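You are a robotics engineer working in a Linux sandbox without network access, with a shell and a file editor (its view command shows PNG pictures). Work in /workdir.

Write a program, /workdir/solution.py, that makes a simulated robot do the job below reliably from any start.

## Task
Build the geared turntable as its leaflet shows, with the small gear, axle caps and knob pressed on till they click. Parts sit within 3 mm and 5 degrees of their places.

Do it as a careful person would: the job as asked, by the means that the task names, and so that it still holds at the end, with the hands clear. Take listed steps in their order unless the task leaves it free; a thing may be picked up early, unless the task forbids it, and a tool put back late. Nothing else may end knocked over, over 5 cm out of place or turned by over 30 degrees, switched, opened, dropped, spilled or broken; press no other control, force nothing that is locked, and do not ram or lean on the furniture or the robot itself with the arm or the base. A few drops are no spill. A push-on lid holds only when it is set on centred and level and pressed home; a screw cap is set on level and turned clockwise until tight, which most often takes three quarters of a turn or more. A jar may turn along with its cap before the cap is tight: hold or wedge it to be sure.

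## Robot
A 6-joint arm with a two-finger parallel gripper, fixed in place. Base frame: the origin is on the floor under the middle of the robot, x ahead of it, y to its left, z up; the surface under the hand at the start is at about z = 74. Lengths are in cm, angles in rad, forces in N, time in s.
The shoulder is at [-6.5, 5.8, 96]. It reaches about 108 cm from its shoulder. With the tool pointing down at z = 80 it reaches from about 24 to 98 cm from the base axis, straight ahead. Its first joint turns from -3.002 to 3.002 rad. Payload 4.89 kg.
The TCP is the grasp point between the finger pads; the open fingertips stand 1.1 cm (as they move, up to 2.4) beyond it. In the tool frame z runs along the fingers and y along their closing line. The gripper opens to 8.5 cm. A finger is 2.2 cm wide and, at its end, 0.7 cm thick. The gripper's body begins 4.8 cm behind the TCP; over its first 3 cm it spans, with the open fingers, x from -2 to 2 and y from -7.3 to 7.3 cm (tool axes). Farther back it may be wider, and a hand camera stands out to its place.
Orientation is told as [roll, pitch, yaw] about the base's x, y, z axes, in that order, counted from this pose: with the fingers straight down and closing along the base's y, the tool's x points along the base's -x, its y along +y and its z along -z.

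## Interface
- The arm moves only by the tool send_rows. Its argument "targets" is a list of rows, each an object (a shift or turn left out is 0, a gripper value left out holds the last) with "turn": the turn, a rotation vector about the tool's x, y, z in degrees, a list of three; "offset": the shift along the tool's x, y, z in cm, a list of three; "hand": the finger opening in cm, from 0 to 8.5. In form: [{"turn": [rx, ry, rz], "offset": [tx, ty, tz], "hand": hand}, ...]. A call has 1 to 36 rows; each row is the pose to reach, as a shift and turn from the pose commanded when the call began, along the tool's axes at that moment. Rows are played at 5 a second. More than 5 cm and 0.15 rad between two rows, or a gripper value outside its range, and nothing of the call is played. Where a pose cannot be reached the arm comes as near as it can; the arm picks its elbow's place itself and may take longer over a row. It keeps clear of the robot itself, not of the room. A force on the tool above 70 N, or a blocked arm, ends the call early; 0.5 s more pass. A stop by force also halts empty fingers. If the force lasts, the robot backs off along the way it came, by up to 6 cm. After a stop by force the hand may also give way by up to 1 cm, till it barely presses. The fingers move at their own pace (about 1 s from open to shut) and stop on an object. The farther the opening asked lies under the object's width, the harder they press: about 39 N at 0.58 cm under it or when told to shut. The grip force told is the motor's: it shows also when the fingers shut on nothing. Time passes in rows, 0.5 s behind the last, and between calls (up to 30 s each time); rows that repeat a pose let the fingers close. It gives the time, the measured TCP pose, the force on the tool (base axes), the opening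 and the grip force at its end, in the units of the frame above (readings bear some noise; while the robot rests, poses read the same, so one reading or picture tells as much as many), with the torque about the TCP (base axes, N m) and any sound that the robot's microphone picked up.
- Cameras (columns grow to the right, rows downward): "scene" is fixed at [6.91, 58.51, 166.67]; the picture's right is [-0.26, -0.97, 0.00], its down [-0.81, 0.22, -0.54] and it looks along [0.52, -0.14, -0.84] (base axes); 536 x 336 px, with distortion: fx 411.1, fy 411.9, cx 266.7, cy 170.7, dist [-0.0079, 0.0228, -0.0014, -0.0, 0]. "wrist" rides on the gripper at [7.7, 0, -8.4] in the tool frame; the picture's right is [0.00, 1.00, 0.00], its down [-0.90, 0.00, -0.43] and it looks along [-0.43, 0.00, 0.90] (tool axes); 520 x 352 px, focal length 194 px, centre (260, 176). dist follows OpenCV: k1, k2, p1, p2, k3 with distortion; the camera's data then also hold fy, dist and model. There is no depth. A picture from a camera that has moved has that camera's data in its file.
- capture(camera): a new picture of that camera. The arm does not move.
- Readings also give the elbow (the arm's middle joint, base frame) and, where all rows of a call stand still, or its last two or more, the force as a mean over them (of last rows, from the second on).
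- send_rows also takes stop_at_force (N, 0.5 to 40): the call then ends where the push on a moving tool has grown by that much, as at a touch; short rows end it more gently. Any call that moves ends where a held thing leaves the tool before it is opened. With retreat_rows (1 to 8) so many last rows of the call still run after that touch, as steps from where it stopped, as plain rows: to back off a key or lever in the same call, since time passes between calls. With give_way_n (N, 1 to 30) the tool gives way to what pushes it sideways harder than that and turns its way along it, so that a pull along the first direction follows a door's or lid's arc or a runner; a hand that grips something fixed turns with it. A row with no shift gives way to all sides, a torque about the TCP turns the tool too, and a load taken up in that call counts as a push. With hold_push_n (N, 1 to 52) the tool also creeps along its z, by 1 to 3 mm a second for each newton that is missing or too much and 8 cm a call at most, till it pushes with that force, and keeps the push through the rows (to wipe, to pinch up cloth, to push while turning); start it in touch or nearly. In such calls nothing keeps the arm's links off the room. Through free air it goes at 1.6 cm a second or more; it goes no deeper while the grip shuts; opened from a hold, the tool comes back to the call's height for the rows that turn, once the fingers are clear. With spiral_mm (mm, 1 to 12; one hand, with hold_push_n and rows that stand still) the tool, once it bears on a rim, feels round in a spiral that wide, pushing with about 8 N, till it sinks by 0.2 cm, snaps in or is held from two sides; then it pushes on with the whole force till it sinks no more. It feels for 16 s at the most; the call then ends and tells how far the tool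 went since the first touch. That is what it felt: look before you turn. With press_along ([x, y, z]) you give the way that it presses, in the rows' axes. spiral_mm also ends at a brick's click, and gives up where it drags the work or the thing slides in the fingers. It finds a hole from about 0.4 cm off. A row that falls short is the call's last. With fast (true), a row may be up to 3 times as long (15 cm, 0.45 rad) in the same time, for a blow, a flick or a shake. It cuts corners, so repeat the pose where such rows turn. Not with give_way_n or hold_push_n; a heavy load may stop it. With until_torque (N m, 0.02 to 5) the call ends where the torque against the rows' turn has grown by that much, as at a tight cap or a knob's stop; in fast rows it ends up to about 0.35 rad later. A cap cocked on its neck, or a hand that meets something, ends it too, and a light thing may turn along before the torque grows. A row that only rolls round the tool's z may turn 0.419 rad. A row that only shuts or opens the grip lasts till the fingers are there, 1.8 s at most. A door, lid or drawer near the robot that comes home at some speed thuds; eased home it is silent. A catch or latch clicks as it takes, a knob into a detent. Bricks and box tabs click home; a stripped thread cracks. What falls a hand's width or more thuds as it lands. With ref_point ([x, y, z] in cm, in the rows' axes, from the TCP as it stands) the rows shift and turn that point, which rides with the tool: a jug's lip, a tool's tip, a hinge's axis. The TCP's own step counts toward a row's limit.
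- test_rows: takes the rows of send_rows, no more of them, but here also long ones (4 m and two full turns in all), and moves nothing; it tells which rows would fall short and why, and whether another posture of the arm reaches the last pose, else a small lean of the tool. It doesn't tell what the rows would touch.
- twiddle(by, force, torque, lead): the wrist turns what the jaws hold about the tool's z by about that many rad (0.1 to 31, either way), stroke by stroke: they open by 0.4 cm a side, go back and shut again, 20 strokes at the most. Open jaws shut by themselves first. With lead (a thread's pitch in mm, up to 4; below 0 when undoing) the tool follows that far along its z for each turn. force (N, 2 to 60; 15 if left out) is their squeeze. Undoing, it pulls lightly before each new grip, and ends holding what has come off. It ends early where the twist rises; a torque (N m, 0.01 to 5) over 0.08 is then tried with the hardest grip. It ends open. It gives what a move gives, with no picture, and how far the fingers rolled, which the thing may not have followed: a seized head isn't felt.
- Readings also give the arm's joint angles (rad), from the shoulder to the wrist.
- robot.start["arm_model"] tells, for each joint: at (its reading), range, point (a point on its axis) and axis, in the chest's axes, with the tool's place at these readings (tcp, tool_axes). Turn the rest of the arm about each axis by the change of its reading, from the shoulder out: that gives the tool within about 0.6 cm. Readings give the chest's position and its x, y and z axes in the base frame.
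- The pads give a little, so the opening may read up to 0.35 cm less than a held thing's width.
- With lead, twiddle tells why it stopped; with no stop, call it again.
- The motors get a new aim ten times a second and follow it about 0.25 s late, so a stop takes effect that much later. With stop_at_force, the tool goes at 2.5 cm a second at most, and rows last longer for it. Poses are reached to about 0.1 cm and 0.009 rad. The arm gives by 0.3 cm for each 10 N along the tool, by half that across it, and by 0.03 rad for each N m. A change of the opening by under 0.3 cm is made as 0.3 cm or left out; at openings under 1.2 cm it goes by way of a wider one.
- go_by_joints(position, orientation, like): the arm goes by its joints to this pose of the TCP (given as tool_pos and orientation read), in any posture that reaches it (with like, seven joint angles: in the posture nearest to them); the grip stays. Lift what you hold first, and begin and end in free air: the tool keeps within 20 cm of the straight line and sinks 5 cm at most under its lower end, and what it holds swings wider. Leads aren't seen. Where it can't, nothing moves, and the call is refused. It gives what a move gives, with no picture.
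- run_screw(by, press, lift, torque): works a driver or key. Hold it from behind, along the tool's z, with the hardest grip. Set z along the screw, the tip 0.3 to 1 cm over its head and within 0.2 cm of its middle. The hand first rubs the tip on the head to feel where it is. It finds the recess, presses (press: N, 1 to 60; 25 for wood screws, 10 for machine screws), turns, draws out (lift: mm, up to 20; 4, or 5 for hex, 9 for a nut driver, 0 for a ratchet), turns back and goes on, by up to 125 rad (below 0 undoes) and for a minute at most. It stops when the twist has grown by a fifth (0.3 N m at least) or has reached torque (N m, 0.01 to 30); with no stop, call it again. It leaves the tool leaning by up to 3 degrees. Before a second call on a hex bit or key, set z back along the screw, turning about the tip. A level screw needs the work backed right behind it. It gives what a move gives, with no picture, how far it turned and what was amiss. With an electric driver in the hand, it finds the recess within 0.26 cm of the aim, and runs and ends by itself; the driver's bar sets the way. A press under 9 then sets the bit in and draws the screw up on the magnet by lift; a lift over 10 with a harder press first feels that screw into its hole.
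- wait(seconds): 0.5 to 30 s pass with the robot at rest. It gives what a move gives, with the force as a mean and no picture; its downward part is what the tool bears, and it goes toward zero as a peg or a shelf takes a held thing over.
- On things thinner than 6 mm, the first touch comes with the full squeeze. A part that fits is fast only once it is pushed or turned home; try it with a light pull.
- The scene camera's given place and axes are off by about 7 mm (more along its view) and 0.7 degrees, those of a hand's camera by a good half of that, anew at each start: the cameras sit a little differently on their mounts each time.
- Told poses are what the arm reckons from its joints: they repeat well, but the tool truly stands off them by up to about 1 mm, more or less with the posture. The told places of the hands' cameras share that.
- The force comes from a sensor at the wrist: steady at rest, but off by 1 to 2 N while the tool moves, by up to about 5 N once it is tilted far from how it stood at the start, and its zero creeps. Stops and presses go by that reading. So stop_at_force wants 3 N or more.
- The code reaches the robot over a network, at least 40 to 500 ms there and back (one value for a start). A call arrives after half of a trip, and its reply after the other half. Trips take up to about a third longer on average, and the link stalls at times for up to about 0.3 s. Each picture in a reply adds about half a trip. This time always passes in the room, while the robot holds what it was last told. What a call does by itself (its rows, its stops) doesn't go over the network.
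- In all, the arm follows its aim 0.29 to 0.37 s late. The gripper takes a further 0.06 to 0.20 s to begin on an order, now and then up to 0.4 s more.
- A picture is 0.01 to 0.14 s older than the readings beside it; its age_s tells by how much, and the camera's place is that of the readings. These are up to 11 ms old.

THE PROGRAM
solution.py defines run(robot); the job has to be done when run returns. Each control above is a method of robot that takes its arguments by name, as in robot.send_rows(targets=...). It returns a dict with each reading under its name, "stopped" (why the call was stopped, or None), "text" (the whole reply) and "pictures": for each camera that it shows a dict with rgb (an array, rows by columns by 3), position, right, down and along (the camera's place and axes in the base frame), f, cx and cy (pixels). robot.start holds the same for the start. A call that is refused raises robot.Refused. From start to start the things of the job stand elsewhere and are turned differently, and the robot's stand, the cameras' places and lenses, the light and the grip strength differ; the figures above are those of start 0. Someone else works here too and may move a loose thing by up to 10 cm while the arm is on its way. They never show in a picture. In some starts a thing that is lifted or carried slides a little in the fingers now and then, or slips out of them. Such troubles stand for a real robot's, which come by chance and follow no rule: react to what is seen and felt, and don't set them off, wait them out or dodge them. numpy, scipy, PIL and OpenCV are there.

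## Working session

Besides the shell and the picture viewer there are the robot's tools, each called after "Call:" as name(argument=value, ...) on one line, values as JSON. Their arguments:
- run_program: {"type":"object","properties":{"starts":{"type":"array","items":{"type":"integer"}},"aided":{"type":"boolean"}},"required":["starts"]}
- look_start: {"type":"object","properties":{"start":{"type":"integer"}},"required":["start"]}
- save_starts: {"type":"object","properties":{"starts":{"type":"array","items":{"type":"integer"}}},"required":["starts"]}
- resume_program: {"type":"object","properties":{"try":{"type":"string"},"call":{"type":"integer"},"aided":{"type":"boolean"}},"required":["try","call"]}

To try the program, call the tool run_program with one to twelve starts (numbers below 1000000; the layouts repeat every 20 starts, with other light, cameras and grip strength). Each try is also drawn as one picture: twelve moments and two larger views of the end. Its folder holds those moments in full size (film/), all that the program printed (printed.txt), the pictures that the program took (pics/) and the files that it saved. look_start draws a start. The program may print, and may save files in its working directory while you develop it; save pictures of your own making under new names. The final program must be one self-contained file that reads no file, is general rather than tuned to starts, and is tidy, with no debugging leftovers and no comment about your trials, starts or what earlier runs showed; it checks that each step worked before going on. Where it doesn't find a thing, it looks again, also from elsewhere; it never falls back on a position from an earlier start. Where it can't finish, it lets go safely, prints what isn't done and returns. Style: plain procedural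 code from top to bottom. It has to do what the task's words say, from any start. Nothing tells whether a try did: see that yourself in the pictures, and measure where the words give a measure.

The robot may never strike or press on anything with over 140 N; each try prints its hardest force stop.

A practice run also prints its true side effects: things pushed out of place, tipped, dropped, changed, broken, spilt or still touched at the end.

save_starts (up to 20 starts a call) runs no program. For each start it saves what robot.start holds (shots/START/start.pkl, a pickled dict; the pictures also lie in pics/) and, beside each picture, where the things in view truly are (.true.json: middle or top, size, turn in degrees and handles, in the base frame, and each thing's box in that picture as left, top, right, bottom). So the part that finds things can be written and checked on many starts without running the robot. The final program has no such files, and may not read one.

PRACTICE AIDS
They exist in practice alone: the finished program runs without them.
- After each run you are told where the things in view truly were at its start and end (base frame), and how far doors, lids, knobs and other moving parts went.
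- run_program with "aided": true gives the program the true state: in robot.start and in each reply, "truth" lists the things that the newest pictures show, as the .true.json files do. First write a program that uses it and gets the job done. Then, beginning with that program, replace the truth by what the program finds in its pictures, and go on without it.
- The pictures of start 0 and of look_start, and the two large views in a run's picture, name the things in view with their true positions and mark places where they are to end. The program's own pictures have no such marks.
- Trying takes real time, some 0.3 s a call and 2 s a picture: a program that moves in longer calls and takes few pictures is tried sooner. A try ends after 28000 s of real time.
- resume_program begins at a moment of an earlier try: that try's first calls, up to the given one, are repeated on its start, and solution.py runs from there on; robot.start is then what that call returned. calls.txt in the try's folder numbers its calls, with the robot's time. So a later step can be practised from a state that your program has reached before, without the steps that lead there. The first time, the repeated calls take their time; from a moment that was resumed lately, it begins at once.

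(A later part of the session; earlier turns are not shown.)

```bash
cd /workdir && cat src/0_head.py src/1_vision.py
```

```text
"""Build the geared turntable in the order of its leaflet.

Knob and battery, small gear, three bearings, three planet gears, three axle caps, ring gear,
platter, rocket. Lengths are in cm, angles in rad, forces in N.
"""
from types import SimpleNamespace

import cv2
import numpy as np
from scipy.spatial.transform import Rotation

# ---------------------------------------------------------------------------------------------
# The kit. Places on the base count from the middle of its printed circle, x toward the battery.
# ---------------------------------------------------------------------------------------------
UP = np.array([0.0, 0.0, 1.0])
TABLE = 74.0
DECK = TABLE + 3.6
BASE_CORNERS = np.array([[-8.0, -8.0], [15.0, -8.0], [15.0, 8.0], [-8.0, 8.0]])
MIDDLE = np.array([0.0, 0.0])
BAY = np.array([11.8, 3.4])
KNOB_SHAFT = np.array([11.8, -4.6])
AXLE_ANGLES = np.radians([0, 120, 240])
AXLES = 3.75 * np.stack([np.cos(AXLE_ANGLES), np.sin(AXLE_ANGLES)], 1)
SUN_TEETH, PLANET_TEETH, RING_TEETH = 12, 18, 48

# Outer radius and height of each kind of part.
SIZE = {'knob': (1.2, 1.8), 'battery': (2.1, 4.0), 'sun': (1.7, 2.1), 'bearing': (1.1, 0.7),
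        'planet': (2.45, 1.1), 'cap': (0.8, 1.0), 'ring': (7.2, 3.0), 'platter': (7.5, 2.6),
        'rocket': (1.5, 8.5)}

# ---------------------------------------------------------------------------------------------
# The hand.
# ---------------------------------------------------------------------------------------------
OPEN = 8.5
CAMERA = np.array([7.7, 0.0, -8.4])
TOOL_DOWN = np.diag([-1.0, 1.0, -1.0])


def tip_length(opening):
    """How far the fingertips stand beyond the TCP."""
    return float(np.interp(opening, [0, 2, 3, 4, 5, 6, 7, 8.5],
                           [2.43, 2.43, 2.38, 2.28, 2.11, 1.92, 1.65, 1.1]))


def wrap(angle, period=2 * np.pi):
    return (angle + period / 2) % period - period / 2


def heading(angle):
    return np.array([np.cos(angle), np.sin(angle)])


def turned(points, yaw):
    """Points (2-D or 3-D) turned about the vertical."""
    out = np.array(points, float)
    c, s = np.cos(yaw), np.sin(yaw)
    out[..., :2] = out[..., :2] @ np.array([[c, s], [-s, c]])
    return out


# ---------------------------------------------------------------------------------------------
# Cameras.
# ---------------------------------------------------------------------------------------------
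def make_view(picture, mount=np.zeros(6), opening=None):
    """A picture as a pinhole view; a wrist picture comes with the opening of the fingers."""
    u, _, v = np.linalg.svd(np.stack([picture['right'], picture['down'], picture['along']], 1))
    focal = np.array([picture['f'], picture.get('fy', picture['f'])])
    centre = np.array([picture['cx'], picture['cy']]) - 0.5
    rgb = np.asarray(picture['rgb'], np.float32)
    if picture.get('dist') is not None:
        lens = np.array([[focal[0], 0, centre[0]], [0, focal[1], centre[1]], [0, 0, 1]])
        rgb = cv2.undistort(rgb, lens, np.array(picture['dist'], float))
    view = SimpleNamespace(rgb=rgb, focal=focal, centre=centre, told_axes=u @ v,
                           told_origin=np.array(picture['position'], float),
                           free=np.ones(rgb.shape[:2], np.uint8))
    mount_camera(view, mount)
    if opening is not None:
        mask_hand(view, mount, opening)
    return view


def mount_camera(view, mount):
    """Correct the told camera pose by a shift and a turn in the camera's own axes."""
    view.origin = view.told_origin + view.told_axes @ mount[:3]
    view.axes = view.told_axes @ Rotation.from_rotvec(mount[3:6]).as_matrix()


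def mask_hand(view, mount, opening):
    """Mark the pixels that the gripper covers."""
    in_tool = SimpleNamespace(focal=view.focal, centre=view.centre, told_origin=CAMERA,
                              told_axes=np.array([[0, -0.903, -0.43], [1, 0, 0], [0, -0.43, 0.903]]))
    mount_camera(in_tool, mount)
    gap, tip = opening / 2, tip_length(opening)
    sections = [[(1.15, gap, gap + 0.9, tip + 0.1), (1.15, gap, gap + 1.6, tip - 1.9),
                 (1.15, gap, gap + 1.6, tip - 4.0)],
                [(1.9, gap + 0.3, gap + 3.2, tip - 4.0), (2.0, 0.6, 7.3, -7.5)],
                [(2.2, 0.0, 4.0, -5.4), (3.8, 0.0, 4.0, -8.0)]]
    for side in (-1, 1):
        for solid in sections:
            corners = [(x, side * y, z) for half, near, far, z in solid
                       for x in (-half, half) for y in (near, far)]
            paint(view.free, project(in_tool, np.array(corners)), 0)


def paint(image, pixels, value):
    """Fill the convex hull of some pixels."""
    hull = cv2.convexHull(np.round(np.clip(pixels, -5000, 5000)).astype(np.int32))
    cv2.fillConvexPoly(image, hull, value)


def project(view, points):
    local = (points - view.origin) @ view.axes
    return local[..., :2] / np.maximum(local[..., 2:], 0.5) * view.focal + view.centre


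def sample(image, pixels, how=cv2.INTER_LINEAR):
    """Values of an image at an array of pixels; zero outside it."""
    flat = pixels.reshape(-1, pixels.shape[-2], 2).astype(np.float32)
    values = cv2.remap(image, flat, None, how)
    return values.reshape(pixels.shape[:-1] + image.shape[2:])


def in_sight(view, points):
    inner = cv2.erode(view.free, np.ones((3, 3), np.uint8), borderValue=0)
    return sample(inner, project(view, np.atleast_2d(points)), cv2.INTER_NEAREST) > 0


# ---------------------------------------------------------------------------------------------
# Shapes: edge points with their outward normals. The tone of an edge tells whether its inner
# side is the lighter or the darker one, or that any change of colour will do.
# ---------------------------------------------------------------------------------------------
LIGHT, DARK, ANY = 1, -1, 0
FAINT_FIT, FAIR_FIT, GOOD_FIT = 0.3, 0.42, 0.55


def outline(points, normals, z, tone, side):
    """Edge points; side 1 keeps those that face the camera, -1 those that face away."""
    return np.column_stack([points, np.full(len(points), z), normals,
                            np.tile([tone, side], (len(points), 1))])


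def circle(radius, z, count=36, tone=ANY, side=0):
    normals = heading(np.arange(count) * 2 * np.pi / count).T
    return outline(radius * normals, normals, z, tone, side)


def polygon(corners, z, spacing, side=0):
    pieces = []
    for a, b in zip(corners, np.roll(corners, -1, 0)):
        length = np.linalg.norm(b - a)
        steps = np.arange(spacing, length - spacing / 2, spacing)[:, None] / length
        normal = np.array([b[1] - a[1], a[0] - b[0]]) / length
        pieces.append(outline(a + steps * (b - a), np.tile(normal, (len(steps), 1)), z, ANY, side))
    return np.vstack(pieces)


def square(width):
    return np.array([[-1, -1], [1, -1], [1, 1], [-1, 1]]) * width / 2


def toothed(teeth, root, tip, z, side=0):
    """The edge of a spur gear that has a tooth on its x axis."""
    gap = heading(np.pi / teeth)
    points, normals = [(tip - 0.02, 0), root * gap], [(1, 0), gap]
    for depth, half, slope in ((0.12, 0.125, 0.45), (0.24, 0.17, 0.25), (0.36, 0.19, 0.05)):
        for sign in (-1, 1):
            points.append((tip - depth, sign * half))
            normals.append((np.sin(slope), sign * np.cos(slope)))
    angles = np.arange(teeth) * 2 * np.pi / teeth
    return np.vstack([outline(turned(points, a), turned(normals, a), z, ANY, side) for a in angles])


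def shape(outlines, period=None, solids=()):
    """period: the turn after which it looks the same.

    solids: (teeth, root radius, tip radius, top) of the bodies that may hide its edges.
    """
    return SimpleNamespace(edges=np.vstack(outlines), period=period, solids=solids,
                           sizes=[len(o) for o in outlines],  #DBG
                           )


BASE_RIM = [polygon(BASE_CORNERS * 0.997, 0, 0.5, side=-1),
            polygon(BASE_CORNERS, TABLE - DECK, 1.0, side=1)]
SHAPES = {
    'base': shape(BASE_RIM + [circle(7.43, 0, 90, LIGHT), circle(7.22, 0, 90, DARK)], 2 * np.pi),
    'covered base': shape(BASE_RIM, 2 * np.pi),
    'knob': shape([circle(1.16, 1.8, 36, DARK, -1), circle(1.0, 1.82, 36, LIGHT),
                   circle(1.16, 0.0, 36, DARK, 1)]),
    'battery': shape([polygon(square(2.98), 4.0, 0.3, side=-1), polygon(square(2.4), 4.0, 0.2),
                      polygon(square(2.96), 0.05, 0.3, side=1)], np.pi / 2),
    'sun': shape([toothed(SUN_TEETH, 1.17, 1.7, 1.2), toothed(SUN_TEETH, 1.17, 1.7, 0.0, side=1),
                  circle(0.9, 2.1, 48)], 2 * np.pi / SUN_TEETH,
                 [(SUN_TEETH, 1.17, 1.7, 1.2), (1, 0.95, 0.95, 2.1)]),
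    'bearing': shape([circle(0.88, 0.7, 36, DARK), circle(0.59, 0.7, 28, LIGHT), circle(0.4, 0.7, 16)]),
    'planet': shape([toothed(PLANET_TEETH, 1.93, 2.45, 1.1), toothed(PLANET_TEETH, 1.93, 2.45, 0.0, side=1),
                     circle(0.47, 1.1, 24)], 2 * np.pi / PLANET_TEETH,
                    [(PLANET_TEETH, 1.93, 2.45, 1.1)]),
    'cap': shape([circle(0.77, 0.99, 48, side=-1), circle(0.77, 0.0, 48, side=1)]),
    'ring': shape([circle(7.17, 2.92, 120, side=-1), circle(7.19, 0.0, 120, side=1),
                   circle(6.45, 3.0, 120)]),
    'platter': shape([circle(7.06, 1.15, 120, DARK), circle(2.6, 1.15, 48, LIGHT)],
                     solids=[(1, 2.3, 2.3, 2.6)]),
    'rocket': shape([circle(1.47, 0.0, 48, side=1), circle(1.08, 6.15, 48, side=1)]),
}
# Seen from near by, an upright part fits its shape at least so well.
CLEAR_FITS = {'knob': 0.6, 'battery': 0.55, 'sun': 0.61, 'bearing': FAIR_FIT, 'planet': 0.55, 'cap': 0.74,
              'ring': 0.5, 'platter': 0.7, 'rocket': 0.65}
# What only one face of a part has: its outline, whether that face is the top, its least contrast.
MARKS = {'knob': (shape([circle(1.0, 1.8, 36, LIGHT)]), True, 0.05),
         'planet': (shape([circle(1.1, 1.1)]), False, 0.5),
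         'cap': (shape([circle(0.4, 1.0, 24, DARK)]), False, 0.85)}


def posed_edges(view, model, pose):
    """The edges of a shape at pose (x, y, z, yaw) that the view shows, with normals in pixels."""
    local = model.edges[:, :3]
    points = turned(local, pose[3]) + pose[:3]
    to_camera = turned(view.origin - points, -pose[3])
    facing = np.sum(model.edges[:, 3:5] * to_camera[:, :2], 1)
    keep = (model.edges[:, 6] * facing >= 0) & in_sight(view, points)
    for teeth, root, tip, top in model.solids:
        rise = (top - local[:, 2]) / to_camera[:, 2]
        for share in (0.25, 0.5, 0.75, 1.0):
            x, y = (local[:, :2] + (share * rise)[:, None] * to_camera[:, :2]).T
            aside = tip * np.abs(wrap(np.arctan2(y, x), 2 * np.pi / teeth))
            keep &= (rise < 1e-3) | (np.hypot(x, y) > np.interp(aside, [0.08, 0.25], [tip, root]) - 0.03)
    tangents = turned(model.edges[:, [4, 3, 2]] * [-1, 1, 0], pose[3])
    along = project(view, points + 0.01 * tangents) - project(view, points)
    along /= np.linalg.norm(along, axis=1, keepdims=True) + 1e-9
    return SimpleNamespace(local=local[keep], points=points[keep], tone=model.edges[keep, 5],
                           along=along[keep], across=along[keep, ::-1] * [-1, 1],
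                           index=np.nonzero(keep)[0],  #DBG
                           )


def contrast(view, pixels, step, tone, how=cv2.INTER_LINEAR):
    """How much the colour changes over a step to both sides of some pixels."""
    change = sample(view.rgb, pixels - step, how) - sample(view.rgb, pixels + step, how)
    return np.where(tone == ANY, np.sqrt(np.mean(change ** 2, -1)), tone * change.mean(-1))


def trace_edges(view, model, pose):
    """Find each edge of a posed shape in the picture, within two pixels."""
    edges = posed_edges(view, model, pose)
    edges.found, edges.clear = project(view, edges.points), np.zeros(len(edges.points), bool)
    edges.glare = np.zeros(len(edges.points))
    if len(edges.points):
        steps = np.arange(-2, 2.01, 0.125)
        pixels = edges.found + steps[:, None, None] * edges.across
        profile = contrast(view, pixels, 0.7 * edges.across, edges.tone, cv2.INTER_CUBIC)
        peak = profile.argmax(0)
        edges.found = edges.found + steps[peak, None] * edges.across
        edges.clear = (peak > 0) & (peak < len(steps) - 1) & (profile.max(0) > 4)
        inner, outer = (sample(view.rgb, edges.found + way * edges.across) for way in (-1, 1))
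        edges.glare = np.tanh((inner - outer).mean(1) / 20)
    return edges


def misfit(view, edges, pose, bloom):
    """Pixels between the posed edges and where they were found; light spreads by bloom pixels."""
    pixels = project(view, turned(edges.local, pose[3]) + pose[:3])
    return np.sum((pixels - edges.found) * edges.across, 1) + bloom * edges.glare


def solve(residuals, spreads):
    """Robust least squares for small corrections, each expected to lie within its spread."""
    x, spreads = np.zeros(len(spreads)), np.array(spreads, float)
    for scale in (10.0, 1.5, 0.7, 0.4, 0.3, 0.3):
        gaps = residuals(x * spreads)
        slopes = np.stack([residuals((x + d) * spreads) - gaps for d in 1e-4 * np.eye(len(x))], 1) / 1e-4
        weighted = slopes.T / (1 + (gaps / scale) ** 2)
        x -= np.linalg.solve(weighted @ slopes + 0.3 * np.eye(len(x)), weighted @ gaps + 0.3 * x)
    return x * spreads


def fit_shape(view, name, guess, reach=0.5, swing=np.pi, free_z=False):
    """Fit a shape near the pose guess; gives the pose and the share of its edges that agree."""
    model, guess = SHAPES[name], np.array(guess, float)
    pixel = np.linalg.norm(guess[:3] - view.origin) / view.focal[0]
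    step = max(0.8 * pixel, reach / 20)
    ticks = step * np.arange(-np.ceil(reach / step), np.ceil(reach / step) + 1)
    shifts = np.array([(x, y, 0) for x in ticks for y in ticks])
    turns = [0.0]
    if model.period:
        span = min(swing, model.period / 2)
        radius = np.linalg.norm(model.edges[:, :2], axis=1).max()
        turns = np.linspace(-span, span, 2 * int(span * radius / step / 1.5) + 1)
    best, pose = -np.inf, guess
    for turn in turns:
        edges = posed_edges(view, model, guess + [0, 0, 0, turn])
        if len(edges.points) < 0.15 * len(model.edges):
            continue
        pixels = project(view, edges.points + shifts[:, None])
        half = max(0.8, 0.6 * step / pixel)
        across = contrast(view, pixels, half * edges.across, edges.tone)
        along = contrast(view, pixels, half * edges.along, ANY)
        scores = ((across - along) / (np.abs(across) + along + 15)).mean(1)
        if scores.max() > best:
            best, pose = scores.max(), guess + np.append(shifts[scores.argmax()], turn)
    spreads = [1.0, 1.0, 1.0 * free_z, 0.5 * (model.period is not None), 0.3]
    for _ in range(3):
        edges = trace_edges(view, model, pose)
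        if edges.clear.sum() < 0.1 * len(model.edges):
            return pose, 0.0
        x = solve(lambda x: misfit(view, edges, pose + x[:4], x[4])[edges.clear], spreads)
        pose = pose + x[:4]
    return pose, float(np.mean(edges.clear & (np.abs(misfit(view, edges, pose, x[4])) < 0.55)))


def battery_top(views, middle, axis):
    """Above zero if the battery's black end lies along an axis, below zero if it lies against it."""
    vote = 0.0
    for view in views:
        green = cv2.blur(colour_maps(view)['green'], (3, 3))
        for way in (1, -1):
            end = middle + way * axis * SIZE['battery'][1] / 2
            facing = way * axis @ (view.origin - end) / np.linalg.norm(view.origin - end)
            if facing > 0.15 and in_sight(view, end)[0]:
                vote += way * facing * (1 - 2 * sample(green, project(view, end[None]))[0])
    return vote


def upturned(view, kind, pose):
    """Whether a part that stands flat shows its underside."""
    if kind == 'battery':
        return battery_top([view], pose[:3] + UP * SIZE[kind][1] / 2, UP) < 0
    if kind not in MARKS:
        return False
    mark, on_top, least = MARKS[kind]
    edges = trace_edges(view, mark, pose)
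    if not len(edges.points):
        return False
    inner, outer = (np.log(sample(view.rgb, edges.found + way * edges.across).clip(0) + 10) for way in (-1.5, 1.5))
    change = np.where(edges.tone == ANY, np.abs(inner - outer).max(1), edges.tone * (inner - outer).mean(1))
    return (np.median(change) > least) != on_top


def plainly_upright(view, kind, pose, quality):
    return quality > CLEAR_FITS[kind] and not upturned(view, kind, pose)


def ring_phase(view, pose):
    """The direction of one of the ring's teeth."""
    angles = np.arange(RING_TEETH * 12) * 2 * np.pi / (RING_TEETH * 12)
    radii = np.array([5.95, 6.05, 6.15])
    flat = pose[:2] + radii[:, None, None] * heading(angles).T
    points = np.dstack([flat, np.full(flat.shape[:2], pose[2] + 1.15)])
    blue = (sample(view.rgb, project(view, points), cv2.INTER_CUBIC) @ [-0.5, 0.0, 0.7]).mean(0)
    waves = ((blue - np.convolve(np.tile(blue, 3), np.ones(12) / 12, 'same')[len(blue):-len(blue)])
             * np.exp(1j * RING_TEETH * angles)).reshape(RING_TEETH, 12).sum(1)
    shown = in_sight(view, points[1]).reshape(RING_TEETH, 12).all(1)
    shown &= np.roll(shown, 1) & np.roll(shown, -1)
    total = np.sum((waves / (np.abs(waves) + 10))[shown])
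    return float(np.angle(total) / RING_TEETH)


def calibrate_mount(sightings):
    """The wrist camera's mounting error and the base's pose, from (view, edges, pose) of the base.

    Also gives the misfit in pixels of the view that agrees least.
    """
    start = np.array([*sightings[-1][2][:2], DECK, sightings[-1][2][3]])

    def gaps(x):
        for view, edges, _ in sightings:
            mount_camera(view, x[:6])
            yield misfit(view, edges, start + x[6:10], x[10])[edges.clear]

    x = solve(lambda x: np.concatenate(list(gaps(x))), [0.2] * 3 + [0.004] * 3 + [5, 5, 0, 1, 0.3])
    return x[:6], start + x[6:10], max(np.median(np.abs(g)) for g in gaps(x))


# ---------------------------------------------------------------------------------------------
# Finding things anywhere in a picture, by their colours against the wood.
# ---------------------------------------------------------------------------------------------
CELL = 0.25
# For kinds that look alike: (colour, inner radius, outer radius, height, share that has the colour).
PATTERNS = {
    ('ring',): [('blue', 6.4, 7.2, 2.4, 0.6), ('not blue', 0, 4.5, 1.0, 0.85), ('wood', 8.5, 10, 1.5, 0.4)],
    ('platter',): [('dark', 4.0, 6.7, 1.1, 0.7), ('pale', 1.6, 2.3, 2.2, 0.6), ('wood', 8, 9.5, 0.8, 0.5)],
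    ('rocket',): [('red', 0, 0.7, 7.1, 0.8), ('plain', 0, 0.8, 4.6, 0.7), ('dark', 0, 1.4, 0.4, 0.35),
                  ('wood', 2.6, 3.6, 0.5, 0.45)],
    ('battery',): [('green', 0, 1.9, 2.6, 0.4), ('not wood', 0, 1.5, 2.2, 0.9), ('wood', 3.4, 4.4, 2.0, 0.45)],
    ('planet',): [('red', 0.7, 2.0, 0.9, 0.85), ('wood', 3.0, 4.0, 0.6, 0.55)],
    ('sun',): [('yellow', 0, 1.5, 1.0, 0.6), ('wood', 2.4, 3.4, 1.0, 0.55)],
    ('cap',): [('red', 0, 0.7, 0.5, 0.8), ('wood', 1.5, 2.3, 0.5, 0.75)],
    ('knob', 'bearing'): [('grey', 0, 1.0, 0.7, 0.7), ('wood', 2.0, 2.8, 0.7, 0.7)],
}


def colour_maps(view):
    """Sort the pixels by their colour relative to the wood around them."""
    logs = np.log(view.rgb.clip(0, 255) + 6)
    tone = np.dstack([logs[..., 0] - logs[..., 1], logs[..., 1] - logs[..., 2], logs[..., 1]])
    a, b, light = tone.transpose(2, 0, 1)
    wood = (a > 0.0) & (a < 0.32) & (b > 0.13) & (b < 0.6) & (light > 4.3) & (view.free > 0)
    usual = np.median(tone[wood], 0) if wood.sum() > 500 else np.array([0.11, 0.22, 5.1])
    local = usual
    for _ in range(3):
        a, b, light = (tone - local).transpose(2, 0, 1)
        wood = (np.abs(a) < 0.09) & (b > -0.09) & (b < 0.2) & (light > -0.75) & (view.free > 0)
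        weight = cv2.blur(wood.astype(np.float32), (41, 41))[..., None]
        local = (cv2.blur(tone * wood[..., None], (41, 41)) + 0.02 * usual) / (weight + 0.02)
    a, b, light = (tone - usual).transpose(2, 0, 1)
    maps = {'red': a > 0.24, 'yellow': (b > 0.3) & (np.abs(a) < 0.24) & (light > -1.2),
            'green': (a < -0.3) & (b > -0.1), 'blue': (b < -0.48) & (a < -0.1)}
    plain = ~(maps['red'] | maps['yellow'] | maps['green'] | maps['blue'])
    maps.update({'crimson': maps['red'] & (b < -0.1), 'orange': maps['red'] & (b > -0.1)})
    maps.update({'wood': wood, 'not wood': ~wood, 'not blue': ~maps['blue'], 'plain': plain,
                 'grey': plain & ~wood, 'dark': (light < -0.45) & ~wood & ~maps['blue'],
                 'pale': plain & (light > -0.5)})
    return {name: (mask & (view.free > 0)).astype(np.float32) for name, mask in maps.items()}


def table_grid(view, cell):
    """Points of the table plane within the arm's range, around where the camera looks."""
    height = view.origin[2] - TABLE
    middle = view.origin[:2] + view.axes[:2, 2] * height / max(-view.axes[2, 2], 0.3)
    low = np.maximum(middle - 1.8 * height, [-40, -112])
    high = np.minimum(middle + 1.8 * height, [112, 112])
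    x, y = np.meshgrid(np.arange(low[0], high[0], cell), np.arange(low[1], high[1], cell))
    return np.dstack([x, y, np.full(x.shape, TABLE)])


def body_points(kind, pose, margin=0.0):
    """Points on a cylinder around a part."""
    radius, height = SIZE[kind]
    rim = pose[:2] + (radius + margin) * heading(np.linspace(0, 2 * np.pi, 24)).T
    return np.vstack([np.column_stack([rim, np.full(24, pose[2] + z)]) for z in (0, height)])


def base_points(base, margin=0.0):
    corners = BASE_CORNERS + margin * np.sign(BASE_CORNERS)
    corners = turned(corners, base[3]) + base[:2]
    return np.vstack([np.column_stack([corners, np.full(4, z)]) for z in (TABLE, DECK)])


def find_base(view, name='base'):
    """Search the whole picture for the base; gives its pose and the quality of the fit."""
    cell = 0.5
    grid = table_grid(view, cell) + [0, 0, 2.5]
    pixels = project(view, grid)
    maps = colour_maps(view)
    solid = sample(maps['not wood'] - maps['wood'], pixels)
    ticks = np.arange(-17, 17.1, cell)
    around = np.dstack(np.meshgrid(ticks, ticks))
    angles = np.arange(0, np.pi, np.pi / 24)
    scores = []
    for angle in angles:
        outside = (np.abs(turned(around, -angle)) - [11.5, 8]).max(2)
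        inner, border = outside < 0, (outside > 1) & (outside < 3)
        scores.append(cv2.filter2D(solid, -1, inner / inner.sum() - border / border.sum()))
    score, which = np.max(scores, 0), np.argmax(scores, 0)
    best = (None, 0.0)
    for _ in range(3):
        peak = np.unravel_index(score.argmax(), score.shape)
        if score[peak] < 0.8 or best[1] > 0.7:
            break
        for yaw in angles[which[peak]] + np.array([0, np.pi]):
            pose = np.array([*(grid[peak][:2] - 3.5 * heading(yaw)), DECK, yaw])
            pose, _ = fit_shape(view, name, pose, reach=2.5, swing=0.15)
            best = max(best, fit_shape(view, name, pose, swing=0.02), key=lambda fit: fit[1])
        score[np.linalg.norm(grid - grid[peak], axis=2) < 6] = 0
    return best


def pattern_score(view, grid, maps, unexplained, pattern):
    """How well the table around each grid point shows a pattern; zero where it doesn't."""
    least, total = np.inf, 0.0
    for colour, inner, outer, z, share in pattern:
        ticks = CELL * np.arange(-int(outer / CELL), int(outer / CELL) + 1)
        radius = np.hypot(*np.meshgrid(ticks, ticks))
        kernel = ((radius >= inner) & (radius <= outer)).astype(np.float32)
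        kernel /= kernel.sum()
        pixels = project(view, grid + [0, 0, z])
        shown = cv2.filter2D(sample(unexplained, pixels), -1, kernel)
        has = cv2.filter2D(sample(maps[colour] * unexplained, pixels), -1, kernel)
        has /= np.maximum(shown, 0.6 if colour == 'wood' or outer > 3 else 0.85)
        least, total = np.minimum(least, has / share), total + has
    return np.where(least > 0.85, total, 0)


def find_parts(view):
    """The loose parts that stand on the table in this view."""
    maps = colour_maps(view)
    unexplained = cv2.erode(view.free, np.ones((5, 5), np.uint8)).astype(np.float32)
    grid = table_grid(view, CELL)
    to_camera = view.origin - grid
    usable = np.linalg.norm(to_camera[..., :2], axis=2) < 1.5 * to_camera[..., 2]
    found = []
    for kinds, pattern in PATTERNS.items():
        score = pattern_score(view, grid, maps, unexplained, pattern) * usable
        for _ in range(10):
            peak = np.unravel_index(score.argmax(), score.shape)
            if score[peak] <= 0:
                break
            near = np.linalg.norm(grid - grid[peak], axis=2) < 1.5 * SIZE[kinds[0]][0]
            guess = [*grid[near & (score > 0.97 * score[peak])].mean(0), 0.0]
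            score[near] = 0
            fits = {kind: fit_shape(view, kind, guess, reach=1.2) for kind in kinds}
            kind = max(fits, key=lambda k: fits[k][1])
            pose, quality = fits[kind]
            log_candidate(kind, pose, quality)  #DBG
            if quality > (GOOD_FIT if kind in ('cap', 'rocket', 'platter') else FAINT_FIT):
                found.append(SimpleNamespace(kind=kind, pose=pose, quality=quality))
                paint(unexplained, project(view, body_points(kind, pose, 0.2)), 0)
    return found


# ---------------------------------------------------------------------------------------------
# Strays: parts that have fallen and may lie anyhow.
# ---------------------------------------------------------------------------------------------
# The colour that tells a part, and the convex profile of what has it, as (radius, height) pairs.
BODIES = {'knob': ('not wood', [(1.18, 0), (1.18, 1.8)]),
          'battery': ('green', [(2.12, 0), (2.12, 4.0)]),
          'sun': ('yellow', [(1.62, 0), (1.62, 1.2), (0.9, 2.1)]),
          'bearing': ('not wood', [(1.1, 0), (1.1, 0.7)]),
          'planet': ('orange', [(2.38, 0), (2.38, 1.1)]),
          'cap': ('crimson', [(0.78, 0), (0.78, 1.0)]),
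          'ring': ('blue', [(7.2, 0), (7.2, 3.0)]),
          'platter': ('pale', [(2.6, 1.15), (2.2, 2.6)]),
          'rocket': ('red', [(1.15, 0.9), (1.1, 6.2), (0.9, 7.0), (0.55, 7.8), (0.1, 8.5)])}
DIRECTIONS = heading(np.arange(32) * np.pi / 16)


def hull_points(kind):
    """The corners of a part's convex hull, about its middle."""
    count = 4 if kind == 'battery' else 32
    rim = heading((np.arange(count) + 0.5) * 2 * np.pi / count).T
    return np.vstack([np.column_stack([radius * rim, np.full(count, z - SIZE[kind][1] / 2)])
                      for radius, z in BODIES[kind][1]])


def find_blobs(view, kind):
    """Patches of a part's colour that have about its size; the rocket's are its nose and fins."""
    mask = colour_maps(view)[BODIES[kind][0]].astype(np.uint8)
    mask = cv2.morphologyEx(mask, cv2.MORPH_OPEN, np.ones((2, 2))) & mask if kind == 'rocket' else mask
    height = view.origin[2] - TABLE
    bridge = int(4.5 * view.focal[0] / height) if kind == 'rocket' else 3
    _, labels, boxes, _ = cv2.connectedComponentsWithStats(cv2.dilate(mask, np.ones((bridge, bridge))))
    size, blobs = 2 * np.linalg.norm(hull_points(kind), axis=1).max(), []
    for label in 1 + np.nonzero(boxes[1:, cv2.CC_STAT_AREA] > 40)[0]:
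        pixels = cv2.convexHull(cv2.findNonZero(mask * (labels == label)))[:, 0].astype(np.float32)
        middle, radius = cv2.minEnclosingCircle(pixels)
        ray = view.axes @ np.append((middle - view.centre) / view.focal, 1.0)
        depth = (1.5 - height) / min(ray[2], -1e-3)
        if 0.4 < 2 * radius * depth / view.focal[0] / size < 1.8 and depth < 1.8 * height:
            blobs.append(SimpleNamespace(pixels=pixels, place=view.origin + depth * ray))
    return blobs


def resting_tilts(kind):
    """The tilts at which a part lies still on a level top."""
    rise = np.diff(BODIES[kind][1], axis=0)
    return [0.0, *np.arctan2(rise[:, 1], rise[:, 0]), np.pi]


def fit_stray(kind, sightings):
    """Fit a part's hull to its outlines in several views, given as (view, blob).

    Gives its middle, its axes and the misfit in pixels. A pose in which it rests on the table or
    the deck is preferred, unless another fits much better.
    """
    hull, outlines = hull_points(kind), []
    for view, blob in sightings:
        reach = blob.pixels @ DIRECTIONS
        beyond = blob.pixels[reach.argmax(0)] + 2 * DIRECTIONS.T
        outlines.append((view, reach.max(0), sample(view.free, beyond[None], cv2.INTER_NEAREST)[0] > 0))

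    def gaps(middle, rotation, bloom):
        points = middle + rotation.apply(hull)
        return np.concatenate([((project(view, points) @ DIRECTIONS).max(0) + bloom - reach)[shown]
                               for view, reach, shown in outlines])

    starts = [(tilt, 0.3) for tilt in np.radians([10, 50, 90, 130, 170])]
    starts += [(tilt, 0.0) for tilt in resting_tilts(kind) if kind not in ('platter', 'rocket')]
    fits = []
    for tilt, play in starts:
        for yaw in np.arange(6) * np.pi / 3:
            middle = np.mean([blob.place for _, blob in sightings], 0)
            rotation = Rotation.from_euler('yz', [tilt, yaw])
            for _ in range(2):
                x = solve(lambda x: gaps(middle + x[:3], Rotation.from_rotvec(x[3:6]) * rotation, x[6]),
                          [2.0, 2.0, 2.0, play, play, 0.3, 0.3])
                middle, rotation = middle + x[:3], Rotation.from_rotvec(x[3:6]) * rotation
            error = np.minimum(np.abs(gaps(middle, rotation, x[6])), 3).mean()
            foot = middle[2] + rotation.apply(hull)[:, 2].min()
            afloat = min(foot - TABLE, foot - DECK, key=abs)
            if not play and abs(afloat) < 0.5:
                fits.append((error + 0.3 * abs(afloat), middle - afloat * UP, rotation.as_matrix(), error))
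            else:
                fits.append(((1.6 if play else 1.2) * error + 0.25, middle, rotation.as_matrix(), error))
    log_fits(fits)  #DBG
    return min(fits, key=lambda fit: fit[0])[1:]
```

```bash
cd /workdir && cat src/2_motion.py; cat tmp/dbg.py tmp/ed.py tmp/exp6.py tmp/lg.sh
```

```text
# ---------------------------------------------------------------------------------------------
# Moving the arm. The tool's orientation is a yaw about the vertical and an outward lean.
# ---------------------------------------------------------------------------------------------
SWIVEL = np.array([6.0, 0.0])
CRUISE = TABLE + 9.7
arm = SimpleNamespace(robot=None, reply=None, pos=None, rot=None, yaw=0.0, lean=0.0, opening=OPEN,
                      mount=np.zeros(6), held=None, clicked=False, lost_at=None)


class Setback(Exception):
    """A step did not work out."""


def note(reply):
    """Take over the readings of a reply."""
    arm.reply = reply
    arm.pos = np.array(reply['tool_pos'], float)
    arm.rot = Rotation.from_euler('xyz', reply['orientation']).as_matrix() @ TOOL_DOWN
    by_joints = reply['joint angles'][0] - reply['joint angles'][-1]
    arm.yaw = by_joints + wrap(reply['orientation'][2] - by_joints)
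    arm.lean = -reply['orientation'][1]
    arm.opening = reply['grip_width']
    heard = str(reply.get('heard'))
    arm.clicked = (arm.clicked or 'snap' in heard) and 'pop' not in heard
    log_reply(reply)  #DBG


def tool_axes(yaw, lean=0.0):
    return Rotation.from_euler('yz', [-lean, yaw]).as_matrix() @ TOOL_DOWN


def azimuth(xy):
    return float(np.arctan2(xy[1] - SWIVEL[1], xy[0] - SWIVEL[0]))


def within_reach(pos, yaw, lean):
    """Whether the elbow stays well bent at this pose."""
    wrist = pos - 24.2 * tool_axes(yaw, lean)[:, 2]
    out = np.sqrt(max(np.sum((wrist[:2] - SWIVEL) ** 2) - 13.3 ** 2, 0.0)) - 10.0 * np.cos(lean)
    return 15.0 < out and np.hypot(out, wrist[2] - 96.0) < 79.3


def row(shift=(0, 0, 0), rot=None):
    """A row for a shift in base axes and for new tool axes."""
    turn = Rotation.from_matrix(arm.rot.T @ (arm.rot if rot is None else rot))
    return {'offset': (arm.rot.T @ shift).tolist(), 'turn': np.degrees(turn.as_rotvec()).tolist()}


def send(rows, **options):
    """Play rows, and notice if the held part slips."""
    note(arm.robot.send_rows(targets=rows, **options))
    if arm.held and (arm.opening < arm.held.width - 0.4 or cut_short()):
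        note(arm.robot.wait(seconds=1.0))
        arm.held.width, arm.held.sag = arm.opening, arm.held.sag + 1.0
        if arm.opening < 0.4:
            arm.held, arm.lost_at = None, arm.pos
        raise Setback('it slipped in the fingers' if arm.held else 'it slipped out of the fingers')


def cut_short():
    return 'left the tool' in str(arm.reply['stopped'])


def move(pos, yaw=None, lean=None, hand=None, stride=3.0, **options):
    """Go straight to a pose, easing in and out; the last row lets the arm settle."""
    yaw = arm.yaw if yaw is None else yaw
    lean = arm.lean if lean is None else lean
    if abs(yaw - arm.yaw) > 2.6:
        move((arm.pos + pos) / 2, (arm.yaw + yaw) / 2, (arm.lean + lean) / 2, hand, stride, **options)
    shift = np.array(pos, float) - arm.pos
    count = max(np.linalg.norm(shift) / stride, np.hypot(yaw - arm.yaw, lean - arm.lean) / 0.09)
    count = int(np.clip(np.ceil(count), 1, 35))
    steps = np.minimum(np.arange(1, count + 2) / count, 1.0)
    rows = [row(s * shift, tool_axes(arm.yaw + s * (yaw - arm.yaw), arm.lean + s * (lean - arm.lean)))
            for s in steps ** 2 * (3 - 2 * steps)]
    if hand is not None:
        rows[0]['hand'] = float(hand)
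    send(rows, **options)
    if cut_short():
        move(pos, yaw, lean, hand, stride, **options)


def shift_by(shift, stride=3.0, **options):
    """Shift the tool without turning it."""
    count = int(np.clip(np.ceil(np.linalg.norm(shift) / stride), 1, 36))
    send([row(np.array(shift, float) * (i + 1) / count) for i in range(count)], **options)


def set_hand(opening):
    send([{'hand': float(np.clip(opening, 0, OPEN))}])


def lowest_drop():
    """How far the fingertips, or what they hold, hang below the TCP."""
    return max(2.5, arm.held.sag - (arm.rot @ arm.held.offset)[2] if arm.held else 0.0)


def rise():
    """Go straight up until everything on the table is cleared."""
    if arm.pos[2] < CRUISE + lowest_drop() - 0.3:
        move([*arm.pos[:2], CRUISE + lowest_drop()], stride=2.0)


def travel(pos, yaw, lean=0.0, hand=None):
    """Go to a pose at cruising height or above."""
    rise()
    move(pos, yaw, lean, hand)


def look():
    """A wrist view, with the hand and what it holds masked out."""
    reply = arm.robot.capture(camera='wrist')
    DBG.truth = reply.get('truth', [])  #DBG
    picture = reply['pictures']['wrist']
    picture['position'] = arm.pos + arm.rot @ CAMERA
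    log_picture(picture)  #DBG
    return make_view(picture, arm.mount, arm.opening)


def hand_points(opening):
    """Points on the outside of the hand and wrist, in the tool frame."""
    gap, tip = opening / 2, tip_length(opening)
    across = np.linspace(-1, 1, 5)
    outer = [(1.1, gap, tip), (1.1, gap + 0.75, tip), (1.1, gap + 1.2, tip - 1.0),
             (1.1, gap + 1.6, tip - 1.9), (1.4, gap + 1.9, tip - 3.4), (1.9, gap + 3.0, tip - 4.3),
             (2.0, 7.3, -5.5), (2.2, 3.5, -4.8), (2.2, 0.0, -4.8)]
    points = [(half * x, side * y, z) for half, y, z in outer for x in across for side in (-1, 1)]
    points += [(x, 2.4 * y, z) for x, z in ((4.0, -7.5), (6.0, -7.3), (9.8, -7.0)) for y in across]
    points += [(radius * x, radius * y, z) for radius, z in ((3.8, -9.0), (4.5, -14.0), (6.0, -19.0), (6.0, -28.0))
               for x, y in heading(np.arange(8) * np.pi / 4).T]
    return np.array(points)


def gaps_to(point, obstacles):
    """The level distances from a point to upright cylinders (x, y, radius, top)."""
    return np.linalg.norm(obstacles[:, :2] - point[:2], axis=1) - obstacles[:, 2]


def clearance(pos, yaw, lean, opening, obstacles):
    """The hand's least distance from upright cylinders, 2 cm at most."""
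    points = pos + hand_points(opening) @ tool_axes(yaw, lean).T
    span = np.linalg.norm(points[:, :2] - pos[:2], axis=1).max() + 2.0
    obstacles = obstacles[(obstacles[:, 3] > points[:, 2].min()) & (gaps_to(pos, obstacles) < span)]
    aside = np.linalg.norm(points[:, None, :2] - obstacles[:, :2], axis=2) - obstacles[:, 2]
    return float(np.maximum(aside, points[:, 2:] - obstacles[:, 3]).min(initial=2.0))


import pickle, sys
np.set_printoptions(precision=3, suppress=True, linewidth=220)
DBG = SimpleNamespace(n=0, verbose=False, calls=0, file=None)


def dbg(*a):
    if DBG.file is None:
        DBG.file = open('log.txt', 'w')
    print(*a, file=DBG.file, flush=True)


def log_reply(r):
    DBG.calls += 1
    if 'truth' in r:
        DBG.truth = r['truth']
    extra = {k: (v[:110] if isinstance(v, str) else v) for k, v in r.items() if v and k not in (
        't', 'tool_pos', 'orientation', 'force', 'wrist_torque', 'grip_width', 'grip_force', 'joint angles', 'elbow',
        "joints allow a turn about the tool's z of", 'chest position', 'chest axes', 'truth', 'pictures', 'text', 'arm_model')
        and not k.startswith('stopped in')}
    dbg('   .', r['t'], r['tool_pos'], r['orientation'], 'F', r['force'], 'T', r['wrist_torque'], 'w', r['grip_width'], r['grip_force'], extra or '')


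def log_picture(p):
    DBG.n += 1
    DBG.calls += 1
    pickle.dump(dict(picture=p, mount=arm.mount, opening=arm.opening, pos=arm.pos, rot=arm.rot, truth=getattr(DBG, 'truth', None), base=room.base, mounted=room.mounted, held=arm.held and dict(vars(arm.held))), open(f'p{DBG.n:03d}.pkl', 'wb'))
    dbg('   picture', DBG.n, 'call', DBG.calls - 1)


def log_candidate(kind, pose, quality):
    DBG.cands = getattr(DBG, 'cands', []) + [(kind, pose, quality)]


NAMES = {'planet gear': 'planet', 'axle cap': 'cap', 'small gear': 'sun', 'platter': 'platter', 'model rocket': 'rocket', 'speed knob': 'knob', 'axle bearing': 'bearing', 'battery': 'battery', 'ring gear': 'ring'}


def log_map():
    dbg('MAP', ' '.join(f'{t.kind[:4]}({t.pose[0]:.0f},{t.pose[1]:.0f})' for t in sorted(room.loose, key=lambda t: t.kind)))


def log_truth(kind, place):
    T = [t for t in getattr(DBG, 'truth', []) if NAMES.get(t['name']) == kind and np.linalg.norm(t['centre'][:2] - place[:2]) < 3]
    dbg(' TRUE', [((t['centre'][:2] - place[:2]).round(2), t['yaw'], t['tilt'], round(t['foot_top_z'][0] - place[2], 2), t['centre'][2]) for t in T])


def log_fits(fits):
    DBG.fits = fits
V,M,S,H='/workdir/src/1_vision.py','/workdir/src/2_motion.py','/workdir/src/3_steps.py','/workdir/src/0_head.py'
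def sub(p,a,b):
    t=open(p).read(); assert t.count(a)==1,(p,t.count(a),a); open(p,'w').write(t.replace(a,b))
def redo(p,name,new):
    """replace the top-level def 'name'"""
    import re
    t=open(p).read(); m=re.search(r'^def %s\(.*?(?=^\S|\Z)'%name,t[t.index('def %s('%name):].replace('def','def',1),re.S|re.M)
    a=t.index('def %s('%name); m=re.search(r'\n\n\n(?=\S)|\Z',t[a:]); b=a+m.start()
    open(p,'w').write(t[:a]+new.strip('\n')+('\n' if m.group()=='' else '')+t[b:] if new.strip() else t[:a]+t[a+m.end():])


import random
_hover = hover
EXP = SimpleNamespace(done=set(), rng=None, share=0.5, kinds=None)


def hover(spot, yaw):
    """Practice only: let the part fall on purpose, once per step."""
    key, kind = len(room.mounted), arm.held.kind
    if EXP.rng is None:
        EXP.rng = random.Random(int(1000 * abs(room.base[0])) + 1)
    rng = EXP.rng
    if key not in EXP.done:
        EXP.done.add(key)
        if rng.random() < EXP.share and (EXP.kinds is None or kind in EXP.kinds):
            goal = on_base(spot)[:2] + (6.5 if kind == 'platter' else 4.0) * heading(yaw)
            s = rng.choice([0.0, rng.random(), rng.random(), 1.0])
            xy = held_pose()[:2] * (1 - s) + goal * s
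            lean = 0.0 if kind in ('ring', 'platter') else rng.choice([0.0, 0.1, -0.3, -0.6, -0.9]) * (0.3 if kind == 'rocket' else 1)
            if not within_reach(np.r_[xy, 88], azimuth(xy), lean): lean = 0.0
            carry_to([*xy, CRUISE + 0.5], azimuth(xy) if lean < -0.2 else arm.yaw, lean)
            dbg('OWN DROP', kind, xy, 's', s, 'lean', lean)
            note(arm.robot.send_rows(targets=[{'hand': min(8.5, arm.opening + 2.0)}] + [{}] * 3))
            held, arm.held = arm.held, None
            move(arm.pos + [0, 0, 4.0], arm.yaw, 0.0)
            set_hand(0)
            arm.held = held
            send([{}])
    return _hover(spot, yaw)
#!/bin/bash
# lg.sh run pattern : filtered log
grep -v '^   \.\|^   picture\|^CALVIEW\|^MAP' /workdir/runs/$1/log.txt | sed 's/\(\.[0-9][0-9][0-9]\)[0-9]*/\1/g; s/np.float64//g; s/array//g; s/; the commanded pose.*one//; s/stopped in row//' | cut -c1-${W:-150}
```

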